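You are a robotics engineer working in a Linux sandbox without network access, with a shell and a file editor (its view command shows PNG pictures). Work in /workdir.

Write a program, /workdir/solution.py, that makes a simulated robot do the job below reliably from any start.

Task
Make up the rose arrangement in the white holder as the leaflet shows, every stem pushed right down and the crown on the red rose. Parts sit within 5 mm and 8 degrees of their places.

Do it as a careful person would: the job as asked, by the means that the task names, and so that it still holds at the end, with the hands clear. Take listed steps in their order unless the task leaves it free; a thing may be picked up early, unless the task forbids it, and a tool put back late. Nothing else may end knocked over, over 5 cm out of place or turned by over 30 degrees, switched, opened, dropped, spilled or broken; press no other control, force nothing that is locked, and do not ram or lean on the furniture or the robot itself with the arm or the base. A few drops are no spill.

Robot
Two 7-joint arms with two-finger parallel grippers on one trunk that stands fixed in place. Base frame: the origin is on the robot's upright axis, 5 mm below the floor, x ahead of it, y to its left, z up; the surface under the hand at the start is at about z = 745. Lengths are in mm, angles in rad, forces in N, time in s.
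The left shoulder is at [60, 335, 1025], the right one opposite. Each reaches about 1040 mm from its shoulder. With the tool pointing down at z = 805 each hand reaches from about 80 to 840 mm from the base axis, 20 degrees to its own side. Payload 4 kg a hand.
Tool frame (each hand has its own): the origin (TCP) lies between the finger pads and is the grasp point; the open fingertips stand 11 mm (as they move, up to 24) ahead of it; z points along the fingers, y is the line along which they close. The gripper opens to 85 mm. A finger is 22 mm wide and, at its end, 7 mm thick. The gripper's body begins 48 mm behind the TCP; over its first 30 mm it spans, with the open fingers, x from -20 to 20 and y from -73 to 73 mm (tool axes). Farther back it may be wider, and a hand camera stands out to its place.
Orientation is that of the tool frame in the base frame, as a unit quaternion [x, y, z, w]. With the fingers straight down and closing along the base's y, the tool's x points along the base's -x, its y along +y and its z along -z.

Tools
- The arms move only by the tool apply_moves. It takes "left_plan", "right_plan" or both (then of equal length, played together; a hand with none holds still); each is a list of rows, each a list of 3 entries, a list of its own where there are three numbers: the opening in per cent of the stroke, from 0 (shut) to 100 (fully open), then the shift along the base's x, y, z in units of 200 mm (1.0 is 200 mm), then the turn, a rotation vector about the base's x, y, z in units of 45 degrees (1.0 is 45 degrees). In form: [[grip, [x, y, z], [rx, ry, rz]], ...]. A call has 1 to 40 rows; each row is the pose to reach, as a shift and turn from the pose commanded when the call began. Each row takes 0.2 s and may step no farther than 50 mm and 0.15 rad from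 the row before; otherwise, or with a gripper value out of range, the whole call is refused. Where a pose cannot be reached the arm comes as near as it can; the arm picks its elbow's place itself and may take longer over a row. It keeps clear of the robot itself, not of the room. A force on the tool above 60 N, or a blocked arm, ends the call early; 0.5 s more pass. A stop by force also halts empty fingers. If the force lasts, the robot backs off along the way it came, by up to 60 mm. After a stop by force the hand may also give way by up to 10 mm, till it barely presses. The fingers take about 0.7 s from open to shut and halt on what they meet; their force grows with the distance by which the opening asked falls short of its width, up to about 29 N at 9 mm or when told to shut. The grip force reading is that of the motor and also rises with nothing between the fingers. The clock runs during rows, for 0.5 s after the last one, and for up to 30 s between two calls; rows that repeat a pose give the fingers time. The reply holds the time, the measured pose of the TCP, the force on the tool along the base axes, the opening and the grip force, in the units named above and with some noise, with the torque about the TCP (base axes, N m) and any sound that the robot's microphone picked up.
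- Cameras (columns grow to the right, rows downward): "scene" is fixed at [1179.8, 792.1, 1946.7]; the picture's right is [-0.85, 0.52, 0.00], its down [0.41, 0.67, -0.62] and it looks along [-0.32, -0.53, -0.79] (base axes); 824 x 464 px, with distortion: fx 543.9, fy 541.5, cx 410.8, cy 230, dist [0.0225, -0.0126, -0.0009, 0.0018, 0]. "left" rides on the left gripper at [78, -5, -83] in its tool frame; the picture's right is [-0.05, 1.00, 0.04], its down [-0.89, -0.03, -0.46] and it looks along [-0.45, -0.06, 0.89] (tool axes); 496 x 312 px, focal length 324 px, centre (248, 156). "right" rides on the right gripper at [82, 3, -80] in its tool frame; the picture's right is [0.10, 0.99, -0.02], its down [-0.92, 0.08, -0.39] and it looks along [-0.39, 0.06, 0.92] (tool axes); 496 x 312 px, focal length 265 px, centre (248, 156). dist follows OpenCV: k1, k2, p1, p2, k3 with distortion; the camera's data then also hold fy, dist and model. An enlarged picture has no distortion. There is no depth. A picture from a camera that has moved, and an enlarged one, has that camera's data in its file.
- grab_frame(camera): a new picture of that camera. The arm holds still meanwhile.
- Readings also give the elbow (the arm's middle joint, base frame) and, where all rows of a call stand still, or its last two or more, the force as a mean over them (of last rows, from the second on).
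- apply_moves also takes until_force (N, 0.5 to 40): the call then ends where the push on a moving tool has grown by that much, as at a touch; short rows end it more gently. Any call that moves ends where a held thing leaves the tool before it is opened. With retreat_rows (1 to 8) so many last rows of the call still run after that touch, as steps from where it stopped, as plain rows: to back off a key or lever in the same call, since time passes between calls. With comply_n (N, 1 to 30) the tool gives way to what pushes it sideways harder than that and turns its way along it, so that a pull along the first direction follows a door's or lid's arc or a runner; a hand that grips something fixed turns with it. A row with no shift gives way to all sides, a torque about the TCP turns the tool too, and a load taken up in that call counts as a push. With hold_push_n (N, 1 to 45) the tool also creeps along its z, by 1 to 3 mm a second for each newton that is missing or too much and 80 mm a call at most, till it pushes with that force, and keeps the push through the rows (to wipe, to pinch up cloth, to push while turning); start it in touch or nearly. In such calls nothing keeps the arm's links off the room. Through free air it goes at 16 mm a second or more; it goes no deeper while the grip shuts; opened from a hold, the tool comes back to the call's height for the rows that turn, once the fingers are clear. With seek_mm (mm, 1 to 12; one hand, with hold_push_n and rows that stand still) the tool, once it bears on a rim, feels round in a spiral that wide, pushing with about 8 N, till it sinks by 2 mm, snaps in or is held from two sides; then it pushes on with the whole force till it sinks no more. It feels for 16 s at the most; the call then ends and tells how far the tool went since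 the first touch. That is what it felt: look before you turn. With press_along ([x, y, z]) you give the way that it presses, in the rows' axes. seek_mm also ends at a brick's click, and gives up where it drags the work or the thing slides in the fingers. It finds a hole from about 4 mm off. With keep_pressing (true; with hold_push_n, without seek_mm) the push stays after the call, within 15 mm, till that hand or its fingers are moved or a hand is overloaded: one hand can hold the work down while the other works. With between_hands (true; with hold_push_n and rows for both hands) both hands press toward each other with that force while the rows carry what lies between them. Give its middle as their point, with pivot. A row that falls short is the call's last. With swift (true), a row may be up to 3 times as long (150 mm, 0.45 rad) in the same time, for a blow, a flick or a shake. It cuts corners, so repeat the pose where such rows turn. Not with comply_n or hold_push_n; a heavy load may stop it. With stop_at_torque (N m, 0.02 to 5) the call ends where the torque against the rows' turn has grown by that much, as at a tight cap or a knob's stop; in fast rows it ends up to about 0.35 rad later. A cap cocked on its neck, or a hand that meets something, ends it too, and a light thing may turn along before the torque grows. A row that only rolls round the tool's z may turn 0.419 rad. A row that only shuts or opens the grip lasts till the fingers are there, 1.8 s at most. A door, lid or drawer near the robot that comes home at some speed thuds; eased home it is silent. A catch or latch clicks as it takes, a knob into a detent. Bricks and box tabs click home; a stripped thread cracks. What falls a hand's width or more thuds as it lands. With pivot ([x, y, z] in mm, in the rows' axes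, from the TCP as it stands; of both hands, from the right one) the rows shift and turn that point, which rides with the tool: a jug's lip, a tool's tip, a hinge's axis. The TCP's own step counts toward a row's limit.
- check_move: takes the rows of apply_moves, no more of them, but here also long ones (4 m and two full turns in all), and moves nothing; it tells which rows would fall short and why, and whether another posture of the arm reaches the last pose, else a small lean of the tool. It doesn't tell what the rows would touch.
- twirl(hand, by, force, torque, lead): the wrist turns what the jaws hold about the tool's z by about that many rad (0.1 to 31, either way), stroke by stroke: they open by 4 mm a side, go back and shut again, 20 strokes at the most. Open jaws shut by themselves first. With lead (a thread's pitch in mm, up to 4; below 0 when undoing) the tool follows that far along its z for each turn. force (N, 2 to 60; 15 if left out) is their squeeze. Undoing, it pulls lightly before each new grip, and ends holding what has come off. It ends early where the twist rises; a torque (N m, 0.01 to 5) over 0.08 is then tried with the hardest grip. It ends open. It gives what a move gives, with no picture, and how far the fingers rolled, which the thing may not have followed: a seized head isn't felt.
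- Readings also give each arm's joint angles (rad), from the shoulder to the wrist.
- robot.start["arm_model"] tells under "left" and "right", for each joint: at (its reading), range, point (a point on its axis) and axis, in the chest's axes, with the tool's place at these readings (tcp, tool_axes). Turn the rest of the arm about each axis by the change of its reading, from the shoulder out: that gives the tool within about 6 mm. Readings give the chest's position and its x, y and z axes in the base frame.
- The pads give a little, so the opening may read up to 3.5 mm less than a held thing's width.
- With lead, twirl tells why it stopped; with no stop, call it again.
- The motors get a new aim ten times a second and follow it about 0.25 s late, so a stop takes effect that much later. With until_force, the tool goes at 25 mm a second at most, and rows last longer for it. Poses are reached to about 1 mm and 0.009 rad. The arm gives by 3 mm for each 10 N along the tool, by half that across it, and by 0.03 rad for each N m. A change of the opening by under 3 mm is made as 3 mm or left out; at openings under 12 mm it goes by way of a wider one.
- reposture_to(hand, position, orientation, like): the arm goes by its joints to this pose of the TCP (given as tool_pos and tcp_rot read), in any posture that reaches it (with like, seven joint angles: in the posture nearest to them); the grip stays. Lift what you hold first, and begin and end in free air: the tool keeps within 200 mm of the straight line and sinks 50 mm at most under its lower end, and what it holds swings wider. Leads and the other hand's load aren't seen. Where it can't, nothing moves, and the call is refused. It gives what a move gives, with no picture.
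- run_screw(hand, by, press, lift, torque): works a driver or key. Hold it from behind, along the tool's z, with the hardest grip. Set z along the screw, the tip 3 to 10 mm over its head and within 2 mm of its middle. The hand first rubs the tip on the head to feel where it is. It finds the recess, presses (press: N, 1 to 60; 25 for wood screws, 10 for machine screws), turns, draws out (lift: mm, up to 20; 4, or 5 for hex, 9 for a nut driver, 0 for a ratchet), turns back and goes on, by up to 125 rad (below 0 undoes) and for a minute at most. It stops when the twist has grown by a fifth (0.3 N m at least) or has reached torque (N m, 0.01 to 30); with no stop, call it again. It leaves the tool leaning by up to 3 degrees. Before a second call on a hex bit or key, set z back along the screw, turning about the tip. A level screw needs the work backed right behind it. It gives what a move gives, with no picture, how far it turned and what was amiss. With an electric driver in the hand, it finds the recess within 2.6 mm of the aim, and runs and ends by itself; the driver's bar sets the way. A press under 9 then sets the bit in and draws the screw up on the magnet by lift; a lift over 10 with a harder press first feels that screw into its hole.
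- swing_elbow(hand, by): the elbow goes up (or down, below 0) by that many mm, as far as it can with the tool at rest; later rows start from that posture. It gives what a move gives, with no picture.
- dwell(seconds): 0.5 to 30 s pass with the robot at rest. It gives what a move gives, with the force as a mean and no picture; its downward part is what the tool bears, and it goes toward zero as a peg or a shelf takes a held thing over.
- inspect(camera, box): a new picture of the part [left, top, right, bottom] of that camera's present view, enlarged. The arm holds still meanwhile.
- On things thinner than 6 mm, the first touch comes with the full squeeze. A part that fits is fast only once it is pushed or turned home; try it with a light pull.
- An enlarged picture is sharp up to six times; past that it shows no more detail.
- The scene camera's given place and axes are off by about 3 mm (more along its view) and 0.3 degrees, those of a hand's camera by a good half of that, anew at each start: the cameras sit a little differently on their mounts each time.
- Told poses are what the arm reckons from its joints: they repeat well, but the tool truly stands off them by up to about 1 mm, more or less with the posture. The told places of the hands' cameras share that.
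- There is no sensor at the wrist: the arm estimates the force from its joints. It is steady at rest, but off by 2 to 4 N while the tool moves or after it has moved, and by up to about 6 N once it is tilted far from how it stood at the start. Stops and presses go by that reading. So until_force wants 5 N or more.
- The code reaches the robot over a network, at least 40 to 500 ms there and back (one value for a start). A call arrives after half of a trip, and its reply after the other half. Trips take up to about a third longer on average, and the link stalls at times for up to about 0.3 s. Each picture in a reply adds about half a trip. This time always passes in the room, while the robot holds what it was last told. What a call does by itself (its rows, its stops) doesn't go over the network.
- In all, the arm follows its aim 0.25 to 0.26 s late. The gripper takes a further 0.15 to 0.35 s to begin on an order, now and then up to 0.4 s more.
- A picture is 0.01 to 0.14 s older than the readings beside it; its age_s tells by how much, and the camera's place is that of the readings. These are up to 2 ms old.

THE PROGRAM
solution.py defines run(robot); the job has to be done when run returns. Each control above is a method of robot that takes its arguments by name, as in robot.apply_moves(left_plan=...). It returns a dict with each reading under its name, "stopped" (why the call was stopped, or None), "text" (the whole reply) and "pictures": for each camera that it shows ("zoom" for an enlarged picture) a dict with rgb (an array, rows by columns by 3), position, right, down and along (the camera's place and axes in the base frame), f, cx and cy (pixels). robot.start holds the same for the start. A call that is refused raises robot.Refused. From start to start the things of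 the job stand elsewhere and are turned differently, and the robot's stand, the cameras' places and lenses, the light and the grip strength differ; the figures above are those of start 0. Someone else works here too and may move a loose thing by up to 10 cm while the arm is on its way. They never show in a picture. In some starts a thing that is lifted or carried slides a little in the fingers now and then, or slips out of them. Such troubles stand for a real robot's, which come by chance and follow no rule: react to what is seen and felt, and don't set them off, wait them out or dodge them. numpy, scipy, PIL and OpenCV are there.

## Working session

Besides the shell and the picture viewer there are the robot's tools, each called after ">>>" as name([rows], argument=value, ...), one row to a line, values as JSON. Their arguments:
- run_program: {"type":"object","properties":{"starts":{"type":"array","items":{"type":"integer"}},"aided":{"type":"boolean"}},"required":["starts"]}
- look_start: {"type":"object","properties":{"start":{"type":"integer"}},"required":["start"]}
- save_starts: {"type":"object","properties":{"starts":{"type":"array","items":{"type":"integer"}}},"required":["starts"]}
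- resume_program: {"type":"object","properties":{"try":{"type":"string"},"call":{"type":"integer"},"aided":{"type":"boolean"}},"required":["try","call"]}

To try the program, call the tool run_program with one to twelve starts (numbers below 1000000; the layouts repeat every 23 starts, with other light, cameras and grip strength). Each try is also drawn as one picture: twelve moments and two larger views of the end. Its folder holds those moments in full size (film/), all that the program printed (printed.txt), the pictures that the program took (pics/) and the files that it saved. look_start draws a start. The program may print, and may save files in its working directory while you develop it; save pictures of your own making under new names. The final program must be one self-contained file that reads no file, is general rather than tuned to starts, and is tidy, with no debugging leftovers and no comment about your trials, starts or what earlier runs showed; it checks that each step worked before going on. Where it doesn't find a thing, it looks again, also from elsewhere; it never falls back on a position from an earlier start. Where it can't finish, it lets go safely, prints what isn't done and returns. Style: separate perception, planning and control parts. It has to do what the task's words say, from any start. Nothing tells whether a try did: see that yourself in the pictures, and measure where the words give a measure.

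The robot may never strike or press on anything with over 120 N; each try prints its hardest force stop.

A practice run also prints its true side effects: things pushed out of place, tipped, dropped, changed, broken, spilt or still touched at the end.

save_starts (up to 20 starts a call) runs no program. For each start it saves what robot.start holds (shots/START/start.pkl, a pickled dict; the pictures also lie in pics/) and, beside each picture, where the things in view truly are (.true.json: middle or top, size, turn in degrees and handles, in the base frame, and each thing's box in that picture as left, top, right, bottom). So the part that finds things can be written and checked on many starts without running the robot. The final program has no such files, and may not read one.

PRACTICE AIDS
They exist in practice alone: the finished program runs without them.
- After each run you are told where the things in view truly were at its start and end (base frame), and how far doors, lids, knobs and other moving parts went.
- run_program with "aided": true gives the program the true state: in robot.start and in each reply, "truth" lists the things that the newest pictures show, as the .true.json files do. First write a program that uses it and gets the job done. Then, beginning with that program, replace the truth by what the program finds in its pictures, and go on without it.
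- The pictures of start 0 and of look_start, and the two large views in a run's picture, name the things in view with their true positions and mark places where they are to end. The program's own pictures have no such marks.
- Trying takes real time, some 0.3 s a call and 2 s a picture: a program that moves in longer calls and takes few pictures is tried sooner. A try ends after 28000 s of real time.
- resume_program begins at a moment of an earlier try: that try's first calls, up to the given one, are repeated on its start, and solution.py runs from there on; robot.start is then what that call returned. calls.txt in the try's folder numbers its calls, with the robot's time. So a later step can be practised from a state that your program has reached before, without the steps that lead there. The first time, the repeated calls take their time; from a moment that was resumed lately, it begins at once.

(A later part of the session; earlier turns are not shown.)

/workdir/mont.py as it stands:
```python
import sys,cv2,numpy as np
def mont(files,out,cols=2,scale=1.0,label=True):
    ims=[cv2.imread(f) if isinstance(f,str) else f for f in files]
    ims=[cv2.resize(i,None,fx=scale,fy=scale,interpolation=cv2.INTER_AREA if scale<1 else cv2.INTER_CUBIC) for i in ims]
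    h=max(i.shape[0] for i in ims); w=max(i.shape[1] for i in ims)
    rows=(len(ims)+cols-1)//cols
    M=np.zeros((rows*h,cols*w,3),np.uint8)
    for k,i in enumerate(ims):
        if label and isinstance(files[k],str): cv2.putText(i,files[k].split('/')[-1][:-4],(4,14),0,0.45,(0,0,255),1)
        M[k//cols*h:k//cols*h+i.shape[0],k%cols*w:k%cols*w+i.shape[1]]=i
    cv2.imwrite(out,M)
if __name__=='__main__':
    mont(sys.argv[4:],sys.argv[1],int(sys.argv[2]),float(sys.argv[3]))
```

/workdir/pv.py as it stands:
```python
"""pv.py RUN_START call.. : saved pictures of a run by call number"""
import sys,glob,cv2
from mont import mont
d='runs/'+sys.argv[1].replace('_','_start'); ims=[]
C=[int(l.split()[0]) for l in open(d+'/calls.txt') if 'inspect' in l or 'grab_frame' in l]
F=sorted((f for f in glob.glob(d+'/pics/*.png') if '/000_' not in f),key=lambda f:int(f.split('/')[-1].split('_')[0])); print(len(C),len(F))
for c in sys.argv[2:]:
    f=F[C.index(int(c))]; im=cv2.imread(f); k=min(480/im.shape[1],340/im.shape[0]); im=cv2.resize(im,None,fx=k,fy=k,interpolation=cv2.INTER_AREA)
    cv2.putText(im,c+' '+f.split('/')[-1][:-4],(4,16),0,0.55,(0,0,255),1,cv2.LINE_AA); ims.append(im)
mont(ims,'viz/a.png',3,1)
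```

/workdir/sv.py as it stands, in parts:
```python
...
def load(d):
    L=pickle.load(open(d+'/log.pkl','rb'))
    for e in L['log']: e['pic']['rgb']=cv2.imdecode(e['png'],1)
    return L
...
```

View /workdir/viz/a.png

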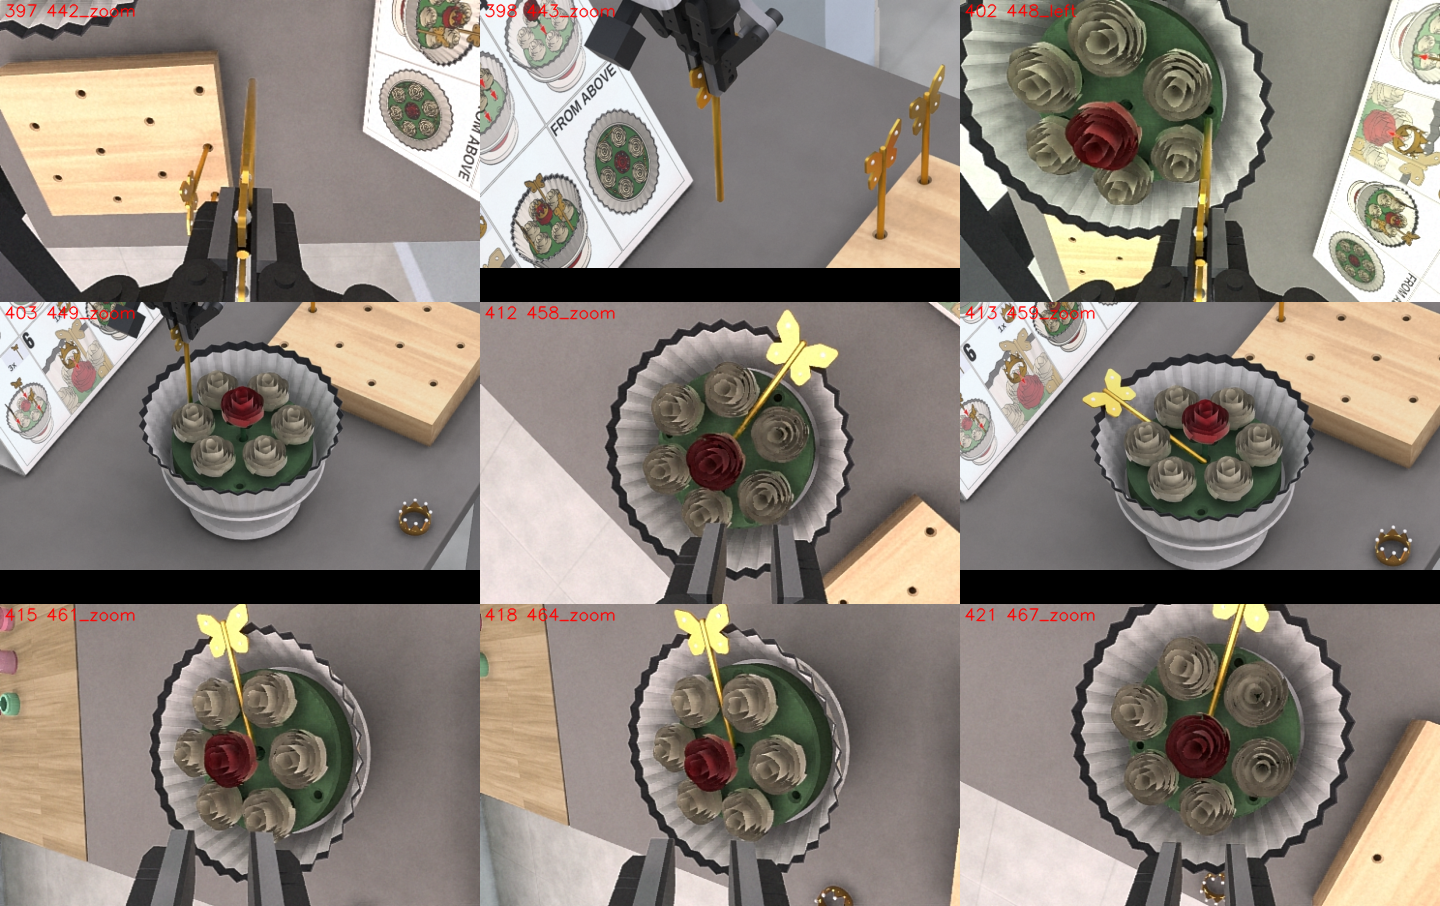

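```bash
cd /workdir && cat > solution.py <<'E'
import numpy as np
def run(robot):
    s=robot.start
    print({k:s[k] for k in s if k.startswith('left_') or k in('stopped',)})
    r=robot.grab_frame(camera='left')
    for t in r['truth']:
        if 'butterfly' in t['name'] or 'holder' in t['name']: print({k:t[k] for k in ('name','centre','tilt','yaw')})
    robot.inspect(camera='left',box=[170,60,330,200])
    robot.inspect(camera='scene',box=[330,180,450,290])
E
```

```text
(no output)
```

>>> resume_program(try="037_start171", call=405, aided=true)

```text
start 171: the program ran to its end; ended at 706 s after 3 calls; force stops 0; side effects: bq butterfly1 is still touched; picture: runs/038_start171/film.png
truly, at the start (base frame, mm): flower holder middle [548.0, 424.0, 790.0], turned 18.0 degrees; pleated frill middle [653.0, 684.0, 773.0], turned -33.0 degrees; cream stem rose middle [381.0, 213.0, 791.0], turned 79.0 degrees; cream stem rose middle [324.0, 29.0, 762.0], turned 72.0 degrees; cream stem rose middle [454.0, 238.0, 791.0], turned 173.0 degrees; cream stem rose middle [442.0, 162.0, 791.0], turned -102.0 degrees; cream stem rose middle [510.0, 187.0, 791.0], turned -46.0 degrees; cream stem rose middle [519.0, -6.0, 762.0], turned 71.0 degrees; red stem rose middle [458.0, 55.0, 800.0], turned -47.0 degrees; butterfly pick middle [575.0, 217.0, 815.0], turned -100.0 degrees; butterfly pick middle [562.0, 146.0, 815.0], turned -101.0 degrees; butterfly pick middle [549.0, 77.0, 815.0], turned -101.0 degrees; little crown middle [349.0, 397.0, 749.0], turned -162.0 degrees; stem block middle [464.0, 160.0, 758.0], turned -101.0 degrees
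truly, at the end (base frame, mm): flower holder middle [548.0, 424.0, 790.0], turned 18.0 degrees; pleated frill middle [548.0, 424.0, 847.0], turned -21.0 degrees; cream stem rose middle [507.0, 462.0, 844.0], turned 138.0 degrees; cream stem rose middle [559.0, 480.0, 844.0], turned -167.0 degrees; cream stem rose middle [537.0, 371.0, 844.0], turned -177.0 degrees; cream stem rose middle [599.0, 443.0, 844.0], turned -94.0 degrees; cream stem rose middle [590.0, 388.0, 844.0], turned 13.0 degrees; cream stem rose middle [494.0, 408.0, 844.0], turned 94.0 degrees; red stem rose middle [547.0, 424.0, 857.0], turned 2.0 degrees; butterfly pick middle [615.0, 411.0, 916.0], turned -101.0 degrees; butterfly pick middle [561.0, 147.0, 815.0], turned -101.0 degrees; butterfly pick middle [549.0, 79.0, 815.0], turned -101.0 degrees; little crown middle [349.0, 397.0, 749.0], turned -162.0 degrees; rose arrangement leaflet middle [856.0, 277.0, 861.0], turned -100.0 degrees; stem block middle [463.0, 160.0, 758.0], turned -101.0 degrees
{'stopped': None, 'left_tool_pos': [614.7, 411.8, 980.6], 'left_tcp_rot': [0.762, 0.642, -0.069, 0.052], 'left_ft_force': [-1.4, -0.7, -0.4], 'left_ft_torque': [-0.05, -0.01, 0.08], 'left_width': 5.2, 'left_grip_force': 33.5, 'left_joint angles': [-0.216, 0.707, 0.038, 1.054, -0.182, 1.463, -1.127], 'left_elbow': [326.0, 394.0, 1344.9]}
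{'name': 'flower holder', 'centre': [548.0, 424.0, 790.0], 'tilt': 0, 'yaw': 18.0}
{'name': 'butterfly pick', 'centre': [615.0, 410.0, 916.0], 'tilt': 4, 'yaw': -101.0}
{'name': 'butterfly pick', 'centre': [561.0, 147.0, 815.0], 'tilt': 4, 'yaw': -101.0}
{'name': 'butterfly pick', 'centre': [549.0, 79.0, 815.0], 'tilt': 4, 'yaw': -101.0}
```

>>> resume_program(try="037_start171", call=407, aided=true)

```text
start 171: the program ran to its end; ended at 712 s after 3 calls; force stops 0; side effects: bq butterfly1 is still touched; picture: runs/039_start171/film.png
truly, at the start (base frame, mm): flower holder middle [548.0, 424.0, 790.0], turned 18.0 degrees; pleated frill middle [653.0, 684.0, 773.0], turned -33.0 degrees; cream stem rose middle [381.0, 213.0, 791.0], turned 79.0 degrees; cream stem rose middle [324.0, 29.0, 762.0], turned 72.0 degrees; cream stem rose middle [454.0, 238.0, 791.0], turned 173.0 degrees; cream stem rose middle [442.0, 162.0, 791.0], turned -102.0 degrees; cream stem rose middle [510.0, 187.0, 791.0], turned -46.0 degrees; cream stem rose middle [519.0, -6.0, 762.0], turned 71.0 degrees; red stem rose middle [458.0, 55.0, 800.0], turned -47.0 degrees; butterfly pick middle [575.0, 217.0, 815.0], turned -100.0 degrees; butterfly pick middle [562.0, 146.0, 815.0], turned -101.0 degrees; butterfly pick middle [549.0, 77.0, 815.0], turned -101.0 degrees; little crown middle [349.0, 397.0, 749.0], turned -162.0 degrees; stem block middle [464.0, 160.0, 758.0], turned -101.0 degrees
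truly, at the end (base frame, mm): flower holder middle [548.0, 424.0, 790.0], turned 18.0 degrees; pleated frill middle [548.0, 424.0, 847.0], turned -21.0 degrees; cream stem rose middle [507.0, 462.0, 844.0], turned 138.0 degrees; cream stem rose middle [559.0, 480.0, 844.0], turned -167.0 degrees; cream stem rose middle [537.0, 371.0, 844.0], turned -177.0 degrees; cream stem rose middle [600.0, 443.0, 844.0], turned -110.0 degrees; cream stem rose middle [590.0, 388.0, 844.0], turned 13.0 degrees; cream stem rose middle [494.0, 408.0, 844.0], turned 94.0 degrees; red stem rose middle [547.0, 424.0, 857.0], turned 2.0 degrees; butterfly pick middle [586.0, 417.0, 888.0], turned -101.0 degrees; butterfly pick middle [561.0, 147.0, 815.0], turned -101.0 degrees; butterfly pick middle [549.0, 79.0, 815.0], turned -101.0 degrees; little crown middle [349.0, 397.0, 749.0], turned -162.0 degrees; rose arrangement leaflet middle [856.0, 277.0, 861.0], turned -100.0 degrees; stem block middle [463.0, 160.0, 758.0], turned -101.0 degrees
{'stopped': None, 'left_tool_pos': [616.3, 412.9, 931.0], 'left_tcp_rot': [0.759, 0.646, -0.07, 0.051], 'left_ft_force': [-0.2, 0.2, -0.2], 'left_ft_torque': [-0.24, 0.09, 0.0], 'left_width': 5.2, 'left_grip_force': 33.5, 'left_joint angles': [-0.227, 0.745, 0.017, 1.141, -0.171, 1.337, -1.124], 'left_elbow': [337.0, 400.0, 1333.9]}
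{'name': 'flower holder', 'centre': [548.0, 424.0, 790.0], 'tilt': 0, 'yaw': 18.0}
{'name': 'butterfly pick', 'centre': [586.0, 417.0, 888.0], 'tilt': 23, 'yaw': -101.0}
{'name': 'butterfly pick', 'centre': [561.0, 147.0, 815.0], 'tilt': 4, 'yaw': -101.0}
{'name': 'butterfly pick', 'centre': [549.0, 79.0, 815.0], 'tilt': 4, 'yaw': -101.0}
```

```bash
cd /workdir && cp solution_037.py solution.py && ls runs/038_start171/pics/*.png | tail -4 && python3 - <<'E'
import glob,cv2
from mont import mont
ims=[]
for r in ('038','039'):
    for f in sorted(glob.glob('runs/%s_start171/pics/*.png'%r),key=lambda f:int(f.split('/')[-1].split('_')[0]))[-3:]:
        im=cv2.imread(f); k=min(520/im.shape[1],420/im.shape[0]); ims.append(cv2.resize(im,None,fx=k,fy=k,interpolation=cv2.INTER_AREA))
mont(ims,'viz/a.png',3,1)
E
```

```text
runs/038_start171/pics/453_left.png
runs/038_start171/pics/454_zoom.png
runs/038_start171/pics/455_zoom.png
```

View /workdir/viz/a.png

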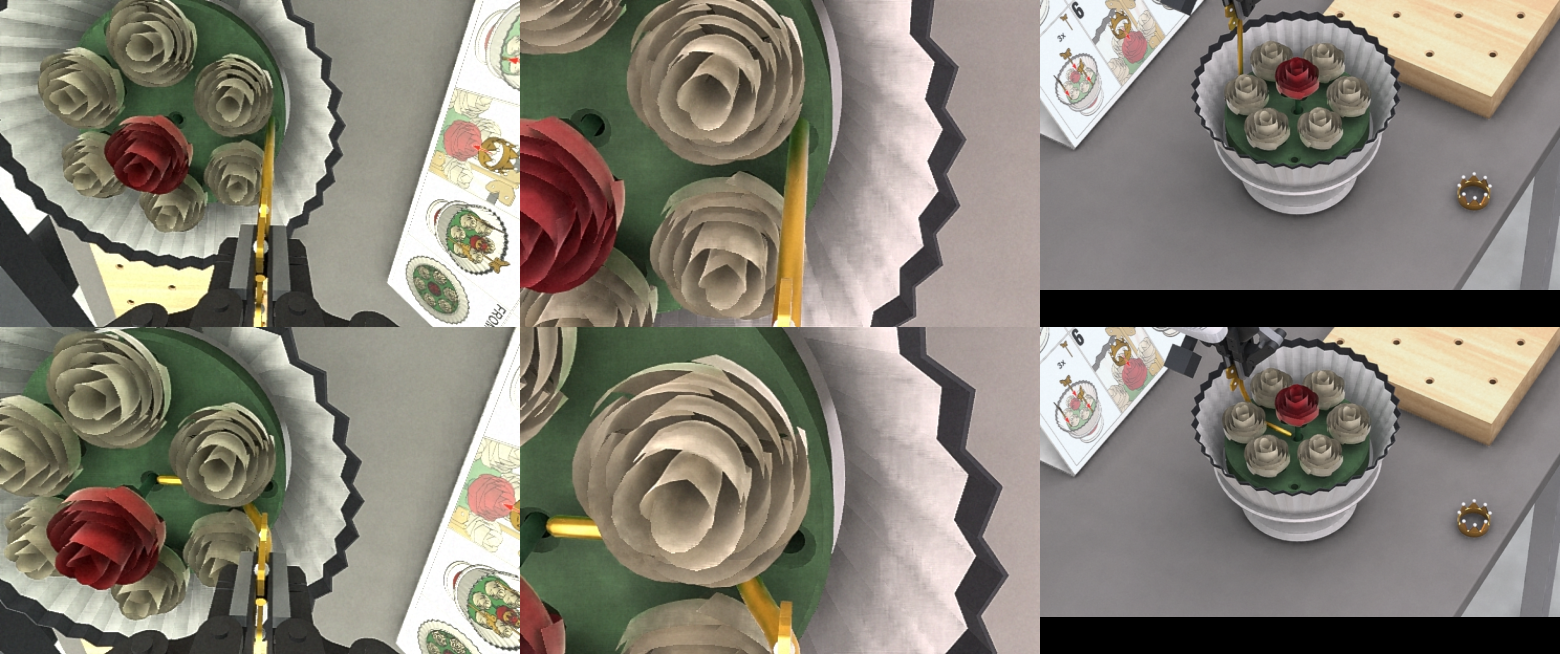

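```bash
cd /workdir && cat > solution.py <<'E'
import numpy as np
def run(robot):
    s=robot.start
    print({k:s[k] for k in s if k in('left_tool_pos','left_tcp_rot','left_width')})
    r=robot.grab_frame(camera='left')
    for t in r['truth']:
        if 'butterfly' in t['name']: print({k:t[k] for k in ('centre','tilt','yaw','size') if k in t})
E
```

```text
(no output)
```

>>> resume_program(try="037_start171", call=396, aided=true)

```text
start 171: the program ran to its end; ended at 696 s after 1 calls; force stops 0; side effects: bq butterfly1 is still touched; picture: runs/040_start171/film.png
truly, at the start (base frame, mm): flower holder middle [548.0, 424.0, 790.0], turned 18.0 degrees; pleated frill middle [653.0, 684.0, 773.0], turned -33.0 degrees; cream stem rose middle [381.0, 213.0, 791.0], turned 79.0 degrees; cream stem rose middle [324.0, 29.0, 762.0], turned 72.0 degrees; cream stem rose middle [454.0, 238.0, 791.0], turned 173.0 degrees; cream stem rose middle [442.0, 162.0, 791.0], turned -102.0 degrees; cream stem rose middle [510.0, 187.0, 791.0], turned -46.0 degrees; cream stem rose middle [519.0, -6.0, 762.0], turned 71.0 degrees; red stem rose middle [458.0, 55.0, 800.0], turned -47.0 degrees; butterfly pick middle [575.0, 217.0, 815.0], turned -100.0 degrees; butterfly pick middle [562.0, 146.0, 815.0], turned -101.0 degrees; butterfly pick middle [549.0, 77.0, 815.0], turned -101.0 degrees; little crown middle [349.0, 397.0, 749.0], turned -162.0 degrees; stem block middle [464.0, 160.0, 758.0], turned -101.0 degrees
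truly, at the end (base frame, mm): flower holder middle [548.0, 424.0, 790.0], turned 18.0 degrees; pleated frill middle [548.0, 424.0, 847.0], turned -21.0 degrees; cream stem rose middle [507.0, 462.0, 844.0], turned 138.0 degrees; cream stem rose middle [559.0, 480.0, 844.0], turned -167.0 degrees; cream stem rose middle [537.0, 371.0, 844.0], turned -177.0 degrees; cream stem rose middle [599.0, 443.0, 844.0], turned -94.0 degrees; cream stem rose middle [590.0, 388.0, 844.0], turned 13.0 degrees; cream stem rose middle [494.0, 408.0, 844.0], turned 94.0 degrees; red stem rose middle [547.0, 424.0, 857.0], turned 2.0 degrees; butterfly pick middle [644.0, 258.0, 962.0], turned -105.0 degrees; butterfly pick middle [561.0, 147.0, 815.0], turned -101.0 degrees; butterfly pick middle [549.0, 79.0, 815.0], turned -101.0 degrees; little crown middle [349.0, 397.0, 749.0], turned -162.0 degrees; rose arrangement leaflet middle [856.0, 277.0, 861.0], turned -100.0 degrees; stem block middle [463.0, 160.0, 758.0], turned -101.0 degrees
{'left_tool_pos': [644.8, 261.0, 1024.4], 'left_tcp_rot': [0.79, 0.607, -0.069, 0.051], 'left_width': 5.2}
{'centre': [644.0, 258.0, 961.0], 'tilt': 0, 'yaw': -105.0, 'size': [51.0, 6.0, 140.0]}
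{'centre': [561.0, 147.0, 815.0], 'tilt': 4, 'yaw': -101.0, 'size': [51.0, 6.0, 140.0]}
{'centre': [549.0, 79.0, 815.0], 'tilt': 4, 'yaw': -101.0, 'size': [51.0, 6.0, 140.0]}
```

```bash
cd /workdir && cp solution_037.py solution.py; cat src/10_view.py | sed -n 1,113p; sed -n 1,103p src/16_kinds.py; cat runs/037_start171/pics/442_zoom.json | head -c 600
```

```text
# ---------------------------------------------------------------- Perception: pictures

LIGHT, GREEN, WARM, RED = range(4)


class Mounting:
    """How a camera truly sits against what the robot tells: on its bracket, and with the arm that carries it."""

    def __init__(self):
        self.slip, self.drift = Pose(np.zeros(3), np.eye(3)), np.zeros(3)
        self.casts = {False: [], True: []}

    def correct(self, told):
        return told.shifted(self.drift) @ self.slip

    def colour_cast(self, rgb, enlarged):
        """How reddish and yellowish grey looks in a picture; never far from the camera's first pictures."""
        light, tints = log_colours(rgb[::2, ::2])
        cast, earlier = np.zeros(2), self.casts[enlarged]
        for limit in (0.3, 0.12):
            grey = (norm(tints - cast) < limit) & (light > 4) & (rgb[::2, ::2].max(axis=2) < 248)
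            if grey.mean() > 0.02:
                cast = np.median(tints[grey], axis=0)
        earlier.append(cast)
        usual = np.median(earlier[:7], axis=0)
        return cast if norm(cast - usual) < 0.06 else usual


def log_colours(rgb):
    """Log brightness, and the log ratios of red to green and of green to blue."""
    logs = np.log(cv2.GaussianBlur(rgb.astype(np.float32), (0, 0), 0.7) + 12)
    return logs[..., 1], -np.diff(logs, axis=2)


class View:
    """A picture without distortion, and where its camera stood."""

    def __init__(self, picture, mounting, enlarged=False):
        self.rgb, self.f = np.ascontiguousarray(picture["rgb"], np.uint8), picture["f"]
        self.centre = np.array([picture["cx"], picture["cy"]]) - 0.5
        if "dist" in picture:
            lens = np.array([[self.f, 0, self.centre[0]], [0, picture["fy"], self.centre[1]], [0, 0, 1]])
            plain = np.array([[self.f, 0, self.centre[0]], [0, self.f, self.centre[1]], [0, 0, 1]])
            self.rgb = cv2.undistort(self.rgb, lens, np.asarray(picture["dist"], float), None, plain)
        axes = np.column_stack([picture["right"], picture["down"], picture["along"]])
        self.told = Pose(picture["position"], Rotation.from_matrix(axes).as_matrix())
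        self.size = np.array(self.rgb.shape[1::-1])
        self.mounting, self.cast = mounting, mounting.colour_cast(self.rgb, enlarged)

    @property
    def pose(self):
        return self.mounting.correct(self.told)

    def project(self, points, pose=None):
        """Pixels of points, and how many pixels a millimetre makes there."""
        local = (pose or self.pose).local(points)
        scale = self.f / np.maximum(local[..., 2], 1e-3)
        return local[..., :2] * scale[..., None] + self.centre, scale

    def rays(self, pixels):
        flat = (np.asarray(pixels, float) - self.centre) / self.f
        return unit(np.concatenate([flat, np.ones(flat.shape[:-1] + (1,))], axis=-1)) @ self.pose.r.T

    def at_height(self, pixels, z):
        rays, eye = self.rays(pixels), self.pose.p
        return eye + rays * ((z - eye[2]) / np.minimum(rays[..., 2], -1e-3))[..., None]

    def shows(self, points, margin=0):
        pixels = self.project(points)[0]
        return np.all((pixels >= margin) & (pixels <= self.size - 1 - margin), axis=-1)

    def sample(self, points, layer=None):
        """The tones, or another layer of the picture, at points (n, ..., 3); NaN outside the picture."""
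        layer = self.tones if layer is None else layer
        pixels = np.clip(self.project(points)[0], -9, 9999).astype(np.float32).reshape(len(points), -1, 2)
        values = cv2.remap(layer, pixels, None, cv2.INTER_LINEAR, borderValue=(np.nan,) * 4)
        return values.reshape(points.shape[:-1] + layer.shape[2:])

    @cached_property
    def tones(self):
        """Log brightness and how green, warm (wood, gold) and red each pixel is, with the colour cast taken out."""
        light, tints = log_colours(self.rgb)
        reddish, yellowish = np.moveaxis(tints - self.cast, 2, 0)
        red = np.maximum(reddish - np.maximum(yellowish, 0) - 0.1, 0)
        green = np.maximum(-reddish - np.maximum(-yellowish, 0), 0)
        warm = np.maximum(reddish + yellowish, 0) * ramp(red, 0.3, 0.1)
        return np.dstack([light, green, warm, red]).astype(np.float32)

    def copy(self):
        twin = copy.copy(self)
        twin.tones = self.tones.copy()
        return twin

    def erase(self, tone, points, radius):
        """Takes a tone out round points that have been accounted for."""
        mask = np.zeros(self.tones.shape[:2], np.uint8)
        for pixel, scale in zip(*self.project(points[self.shows(points, -20)])):
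            cv2.circle(mask, (round(pixel[0]), round(pixel[1])), int(radius * scale) + 1, 1, -1)
        self.tones[mask > 0, tone] = 0


def blobs(mask):
    """The pixels (column, row) of each connected part of a mask."""
    labels = ndimage.label(mask, np.ones((3, 3)))[0]
    for number, box in enumerate(ndimage.find_objects(labels), 1):
        yield (np.argwhere(labels[box] == number) + [box[0].start, box[1].start])[:, ::-1]


def disc(diameter):
    size = max(3, int(diameter) | 1)
    return cv2.getStructuringElement(cv2.MORPH_ELLIPSE, (size, size))


# ---------------------------------------------------------------- Perception: the parts of the set
# A part's pose has its origin at the stem's tip or in the middle of the foot, and its z towards the top.
# Lying about, a stem rises by a slope (as a sine) up to the steepest.

STEM_RADIUS = 2.5
HALF_HOLE = 19.0  # about half the depth of the holes that the stems stand in


def stem_match(view, poses, tone, length, hidden=0.0):
    """How clearly a picture shows a stem of that tone, and how clearly it ends at the tip."""
    poses, cosine = facing(view, poses, 0)
    heights = np.linspace(4, length - 4, 7)
    probes = np.array([(0, y, h) for h in heights for y in (-4.6, -1.2, 1.2, 4.6)])
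    values = view.sample(poses.place(probes))[..., tone].reshape(-1, 7, 4)
    ridge = soft(np.minimum(values[..., 1] - values[..., 0], values[..., 2] - values[..., 3]), 0.08)
    in_sight = ramp(length - np.reshape(hidden, (-1, 1)) - heights, 0, 6)
    onward = unit(across(poses.z, unit(view.pose.p - poses.p)))[:, None]
    end = view.sample(poses.point(0, 0, 2)[:, None] + np.array([[-4.0], [0]]) * onward)[..., tone]
    return (np.sum(ridge * in_sight, axis=1) / np.maximum(in_sight.sum(axis=1), 3),
            soft(end[:, 1] - end[:, 0], 0.08) * in_sight[:, 0])


def golden_edge(view, inner, inward, outer, outward, gleam):
    """How clearly it is more golden behind the inner points of an edge than beyond its outer ones."""
    steps = [view.sample(inner - width * inward) - view.sample(outer + width * outward) for width in (1, 2.4)]
    return soft(np.array(steps) @ [gleam, 0, 1, 0], 0.15).mean(axis=(0, 2))


class Rose:
    tone, steepest = GREEN, 0.9
    SWAY = 6.0  # how far off its place the red one's top can lean in the hole

    def __init__(self, colour, scale):
        self.name, self.red = colour + " rose", colour == "red"
        self.length = scale * (113.7 if self.red else 89.1)
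        self.stem, self.middle, self.radius = self.length - 43.5 * scale, self.length - 23 * scale, 22.3 * scale
        self.thickness, self.bud = 2 * self.radius, 13.4 * scale
        self.head = scale * np.array([(0, -42), (7, -42), (19, -34), (22.3, -27), (22, -16), (10, 0), (0, 0)]) + [0, self.length]

    def solids(self, pose):
        return [Lathe(pose, self.head), Rod(pose.point(0, 0, STEM_RADIUS), pose.point(0, 0, self.stem), STEM_RADIUS)]

    def head_match(self, view, poses):
        edge, normals = outline(view, poses, self.head[2:])
        middle = poses.point(0, 0, self.middle + 4)[:, None]
        inside, outside = view.sample(edge - 2.5 * normals), view.sample(edge + 2.5 * normals)
        face = view.sample(middle + (edge - middle) * np.resize([0.3, 0.65], 16)[:, None])
        if self.red:
            return soft(inside - outside, 0.15)[..., RED].mean(axis=1) * 0.6 + soft(face[..., RED], 0.1).mean(axis=1) * 0.4
        step = soft(np.abs(inside - outside) @ [1, 2, 1.5, 2], 0.25).mean(axis=1)
        tinted = ramp(face[..., WARM], 0.02, 0.08) * ramp(face[..., WARM], 0.55, 0.4)
        cream = tinted * ramp(face[..., GREEN] + face[..., RED], 0.15, 0.05)
        return 1.2 * step * np.nan_to_num(cream).mean(axis=1)

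    standing_match = head_match

    def match(self, view, poses):
        turned, cosine = facing(view, poses, self.stem)
        hidden = np.maximum(0, self.radius * cosine / np.sqrt(1.0001 - cosine ** 2) - 13)
        ridge, end = stem_match(view, poses, GREEN, self.stem, hidden)
        calyx = view.sample(turned.place(10 * heading(np.linspace(-1.4, 1.4, 5)) + (self.stem + 4) * UP))
        calyx = soft(calyx[..., GREEN], 0.08).mean(axis=1) * ramp(cosine, 0.45, 0.15)
        return 0.4 * ridge + 0.15 * end + 0.1 * calyx + 0.4 * self.head_match(view, poses)


class Butterfly:
    """Its wings spread along its x."""

    name, tone, steepest, thickness = "butterfly", WARM, 0.6, 2 * STEM_RADIUS
    WING = np.array([(3, 104.2), (9.8, 95.6), (15.8, 95.3), (19.2, 100), (19, 109), (14.4, 114.4), (19.1, 119.6), (23.9, 124.8),
                     (24.5, 134.2), (14.4, 132.9), (3, 124.3)])

    def __init__(self, scale):
        self.length, self.stem, self.middle, self.radius = scale * np.array([134.5, 96, 116, 24.6])
        corners = scale * np.insert(self.WING, 1, 0, axis=1)
        edge, normals = (corners[1:] + corners[:-1]) / 2, unit(np.cross([0, 1, 0], np.diff(corners, axis=0)))
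        self.corners, self.edge, self.normals = (np.vstack([half, half * [-1, 1, 1]]) for half in (corners, edge, normals))

    def solids(self, pose):
        wings = Box(Pose(pose.point(0, 0, self.middle), pose.r), [self.radius, 3, self.length - self.middle])
        return [wings, Rod(pose.point(0, 0, STEM_RADIUS), pose.point(0, 0, self.stem), STEM_RADIUS)]

    def head_match(self, view, poses, gleam=0.0):
        edge, normals, faces = poses.place(self.edge), self.normals @ np.swapaxes(poses.r, -1, -2), poses.y[:, None]
        outward = unit(np.cross(np.cross(faces, normals), view.pose.p - edge))
        outward *= np.sign(dot(outward, normals))[..., None]
        return golden_edge(view, edge, normals, edge + 1.2 * np.abs(dot(outward, faces))[..., None] * outward, outward, gleam)

    def standing_match(self, view, poses):
        """From above the wings often show edge-on and gleam; then their outermost corners tell where they are."""
        corners = poses.place(self.corners)
        ways = unit(np.cross(view.pose.p - poses.point(0, 0, self.middle), poses.y))[:, None] * [[1], [-1]]
        outermost = np.argmax(ways @ np.swapaxes(unit(corners - view.pose.p), -1, -2), axis=2)
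        tips = np.take_along_axis(corners, outermost[..., None], axis=1)
        return 0.8 * self.head_match(view, poses, 0.3) + 0.2 * golden_edge(view, tips, ways, tips, ways, 0.3)

    def match(self, view, poses):
        ridge, end = stem_match(view, poses, WARM, self.stem)
        return 0.4 * ridge + 0.05 * end + 0.6 * self.head_match(view, poses)


{"position": [670.4, 346.1, 1095.2], "right": [0.9653, -0.2578, -0.0434], "down": [-0.2003, -0.8359, 0.511], "along": [-0.168, -0.4846, -0.8584], "f": 358.4, "cx": 250.4, "cy": 122.6, "age_s": 0.044}
```

```bash
cd /workdir && python3 - <<'E'
import glob,cv2,json,numpy as np
from mont import mont
ims=[]
last=lambda r:sorted(glob.glob('runs/%s_start171/pics/*_left.png'%r),key=lambda f:int(f.split('/')[-1].split('_')[0]))[-1]
for f in ['runs/037_start171/pics/442_zoom.png',last('040'),'runs/037_start171/pics/448_left.png',last('038')]:
    j=json.load(open(f[:-3]+'json')); im=cv2.imread(f); k=1500/j['f']
    M=np.array([[k,0,150-k*j['cx']],[0,k,260-k*j['cy']]]); o=cv2.warpAffine(im,M,(340,1000),flags=cv2.INTER_CUBIC)
    for x in (120,170,220): o[::4,x]=(255,0,0)
    for y in range(0,1000,100): o[y,::4]=(255,0,0)
    ims.append(o)
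mont(ims,'viz/a.png',4,1)
E
```

```text
(no output)
```

View /workdir/viz/a.png

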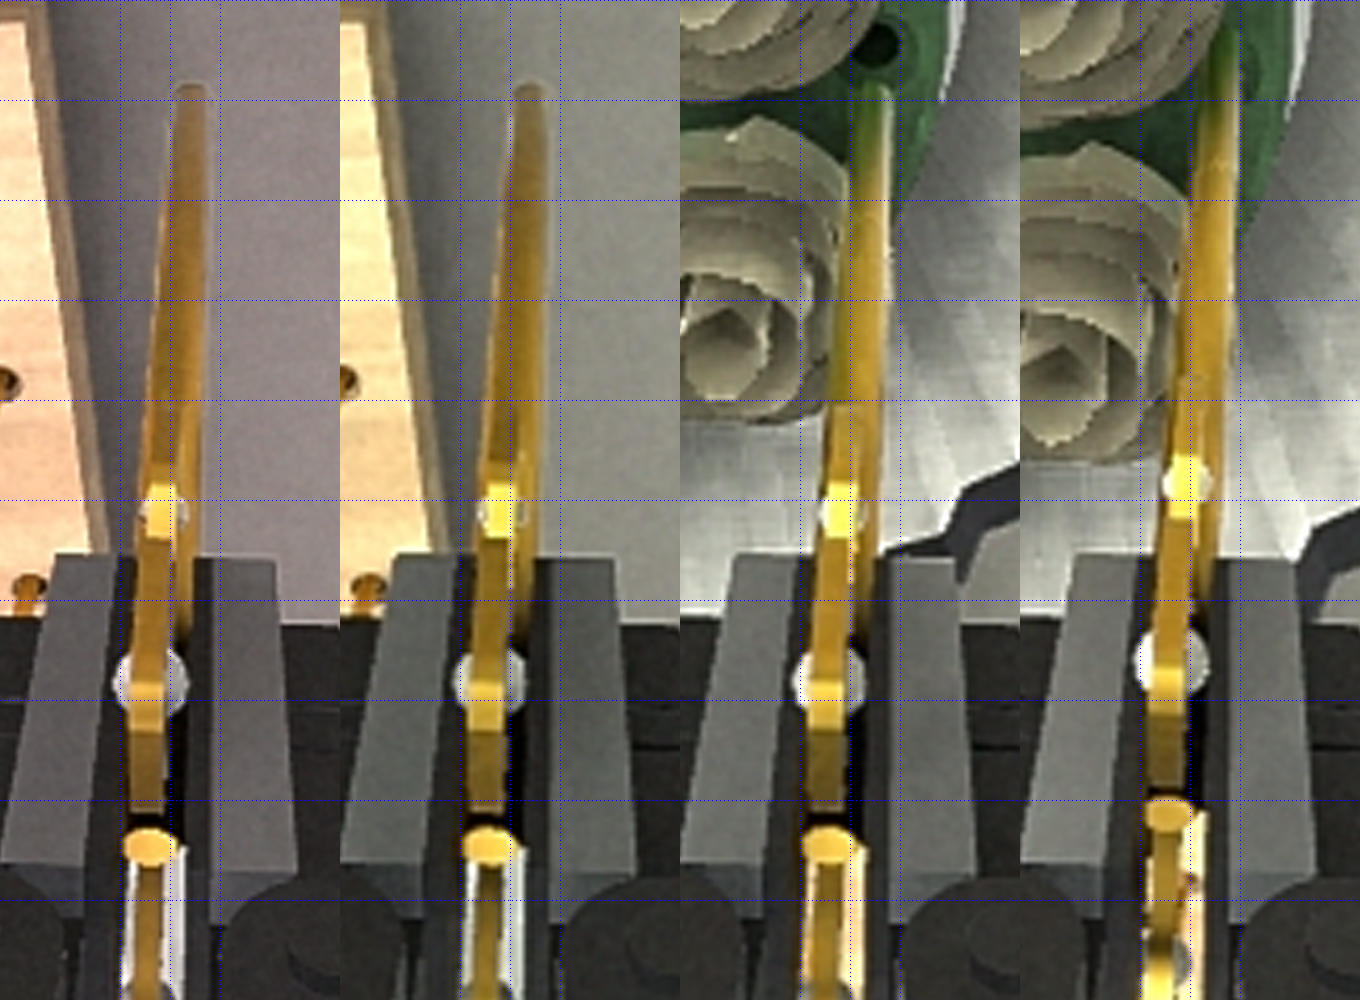

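```bash
cd /workdir && grep -c "isn't seen in its place\.$" runs/0{21,23,24,25,26,28,29,35,36}_start*/log.txt 2>/dev/null | grep -v ":0"; ls -d runs/0{21,23,24,25,26,28,29,35,36}_start* | wc -l; python3 - <<'E'
L=[l.split() for l in open('/workdir/runs/037_start171/calls.txt')]
s=''.join(l[3][0] for l in L)
import re
print('grasps',[(m.start()+1) for m in re.finditer('i+aca',s) if m.start()>380 and s[m.start()-1]!='g'])
print('inserts',[(m.start()+1) for m in re.finditer('giaaca',s) if m.start()>380])
print('pairs',[(m.start()+2) for m in re.finditer('rii',s) if m.start()>500])
E
```

```text
runs/024_start89/log.txt:1
85
grasps [388, 457, 486, 518, 608, 725, 795, 948, 1061, 1154, 1527]
inserts [402, 472, 501, 1169, 1195, 1542, 1567]
pairs [511, 514, 530, 533, 553, 578, 581, 643, 704, 759, 784, 787, 790, 806, 809, 812, 815, 818, 821, 824, 842, 845, 849, 854, 873, 876, 879, 882, 912, 917, 996, 1023, 1026, 1029, 1054, 1057, 1163, 1183, 1206, 1209, 1212, 1215, 1240, 1243, 1246, 1272, 1275, 1282, 1308, 1311, 1314, 1341, 1344, 1359, 1385, 1388, 1391, 1419, 1422, 1425, 1453, 1456, 1459, 1536, 1555, 1578, 1581, 1584, 1587, 1614, 1617, 1627, 1653, 1656, 1659, 1685, 1688]
```

```bash
cd /workdir && python3 pv.py 037_171 481 511 514 518 530 533 1154 1163 1169 1195 1206 1578
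```

```text
604 604Traceback (most recent call last):
  File "/workdir/pv.py", line 8, in <module>
    f=F[C.index(int(c))]; im=cv2.imread(f); k=min(480/im.shape[1],340/im.shape[0]); im=cv2.resize(im,None,fx=k,fy=k,interpolation=cv2.INTER_AREA)
        ~~~~~~~^^^^^^^^
ValueError: 481 is not in list
```

View /workdir/viz/a.png

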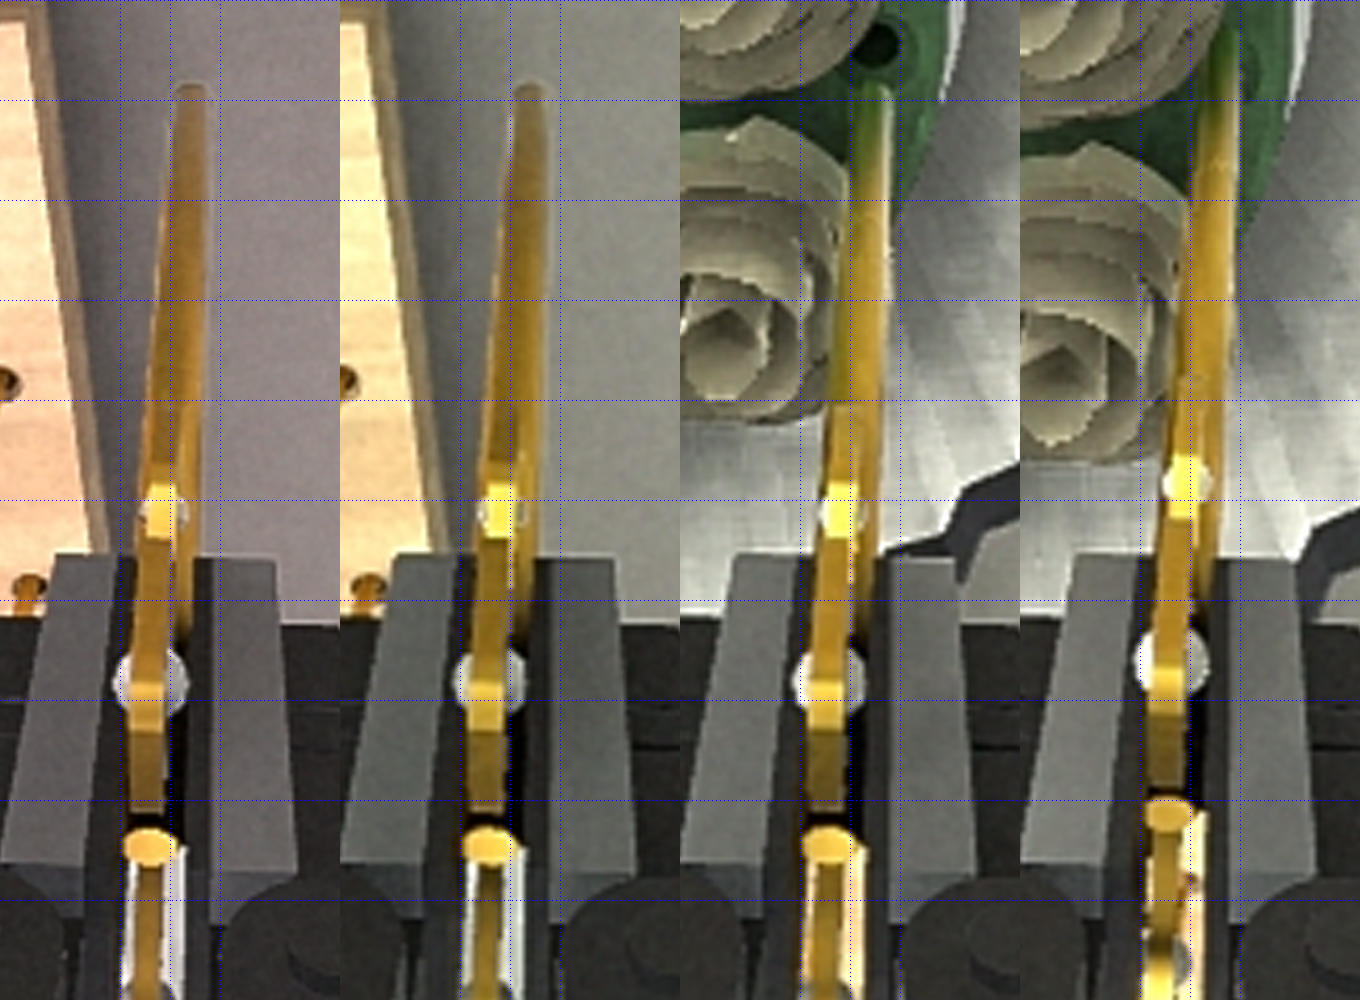

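```bash
cd /workdir && rm viz/a.png; python3 pv.py 037_171 530 608 795 948 1154 1163 1169 1183 1195 1206 1555 1578
```

```text
604 604
```

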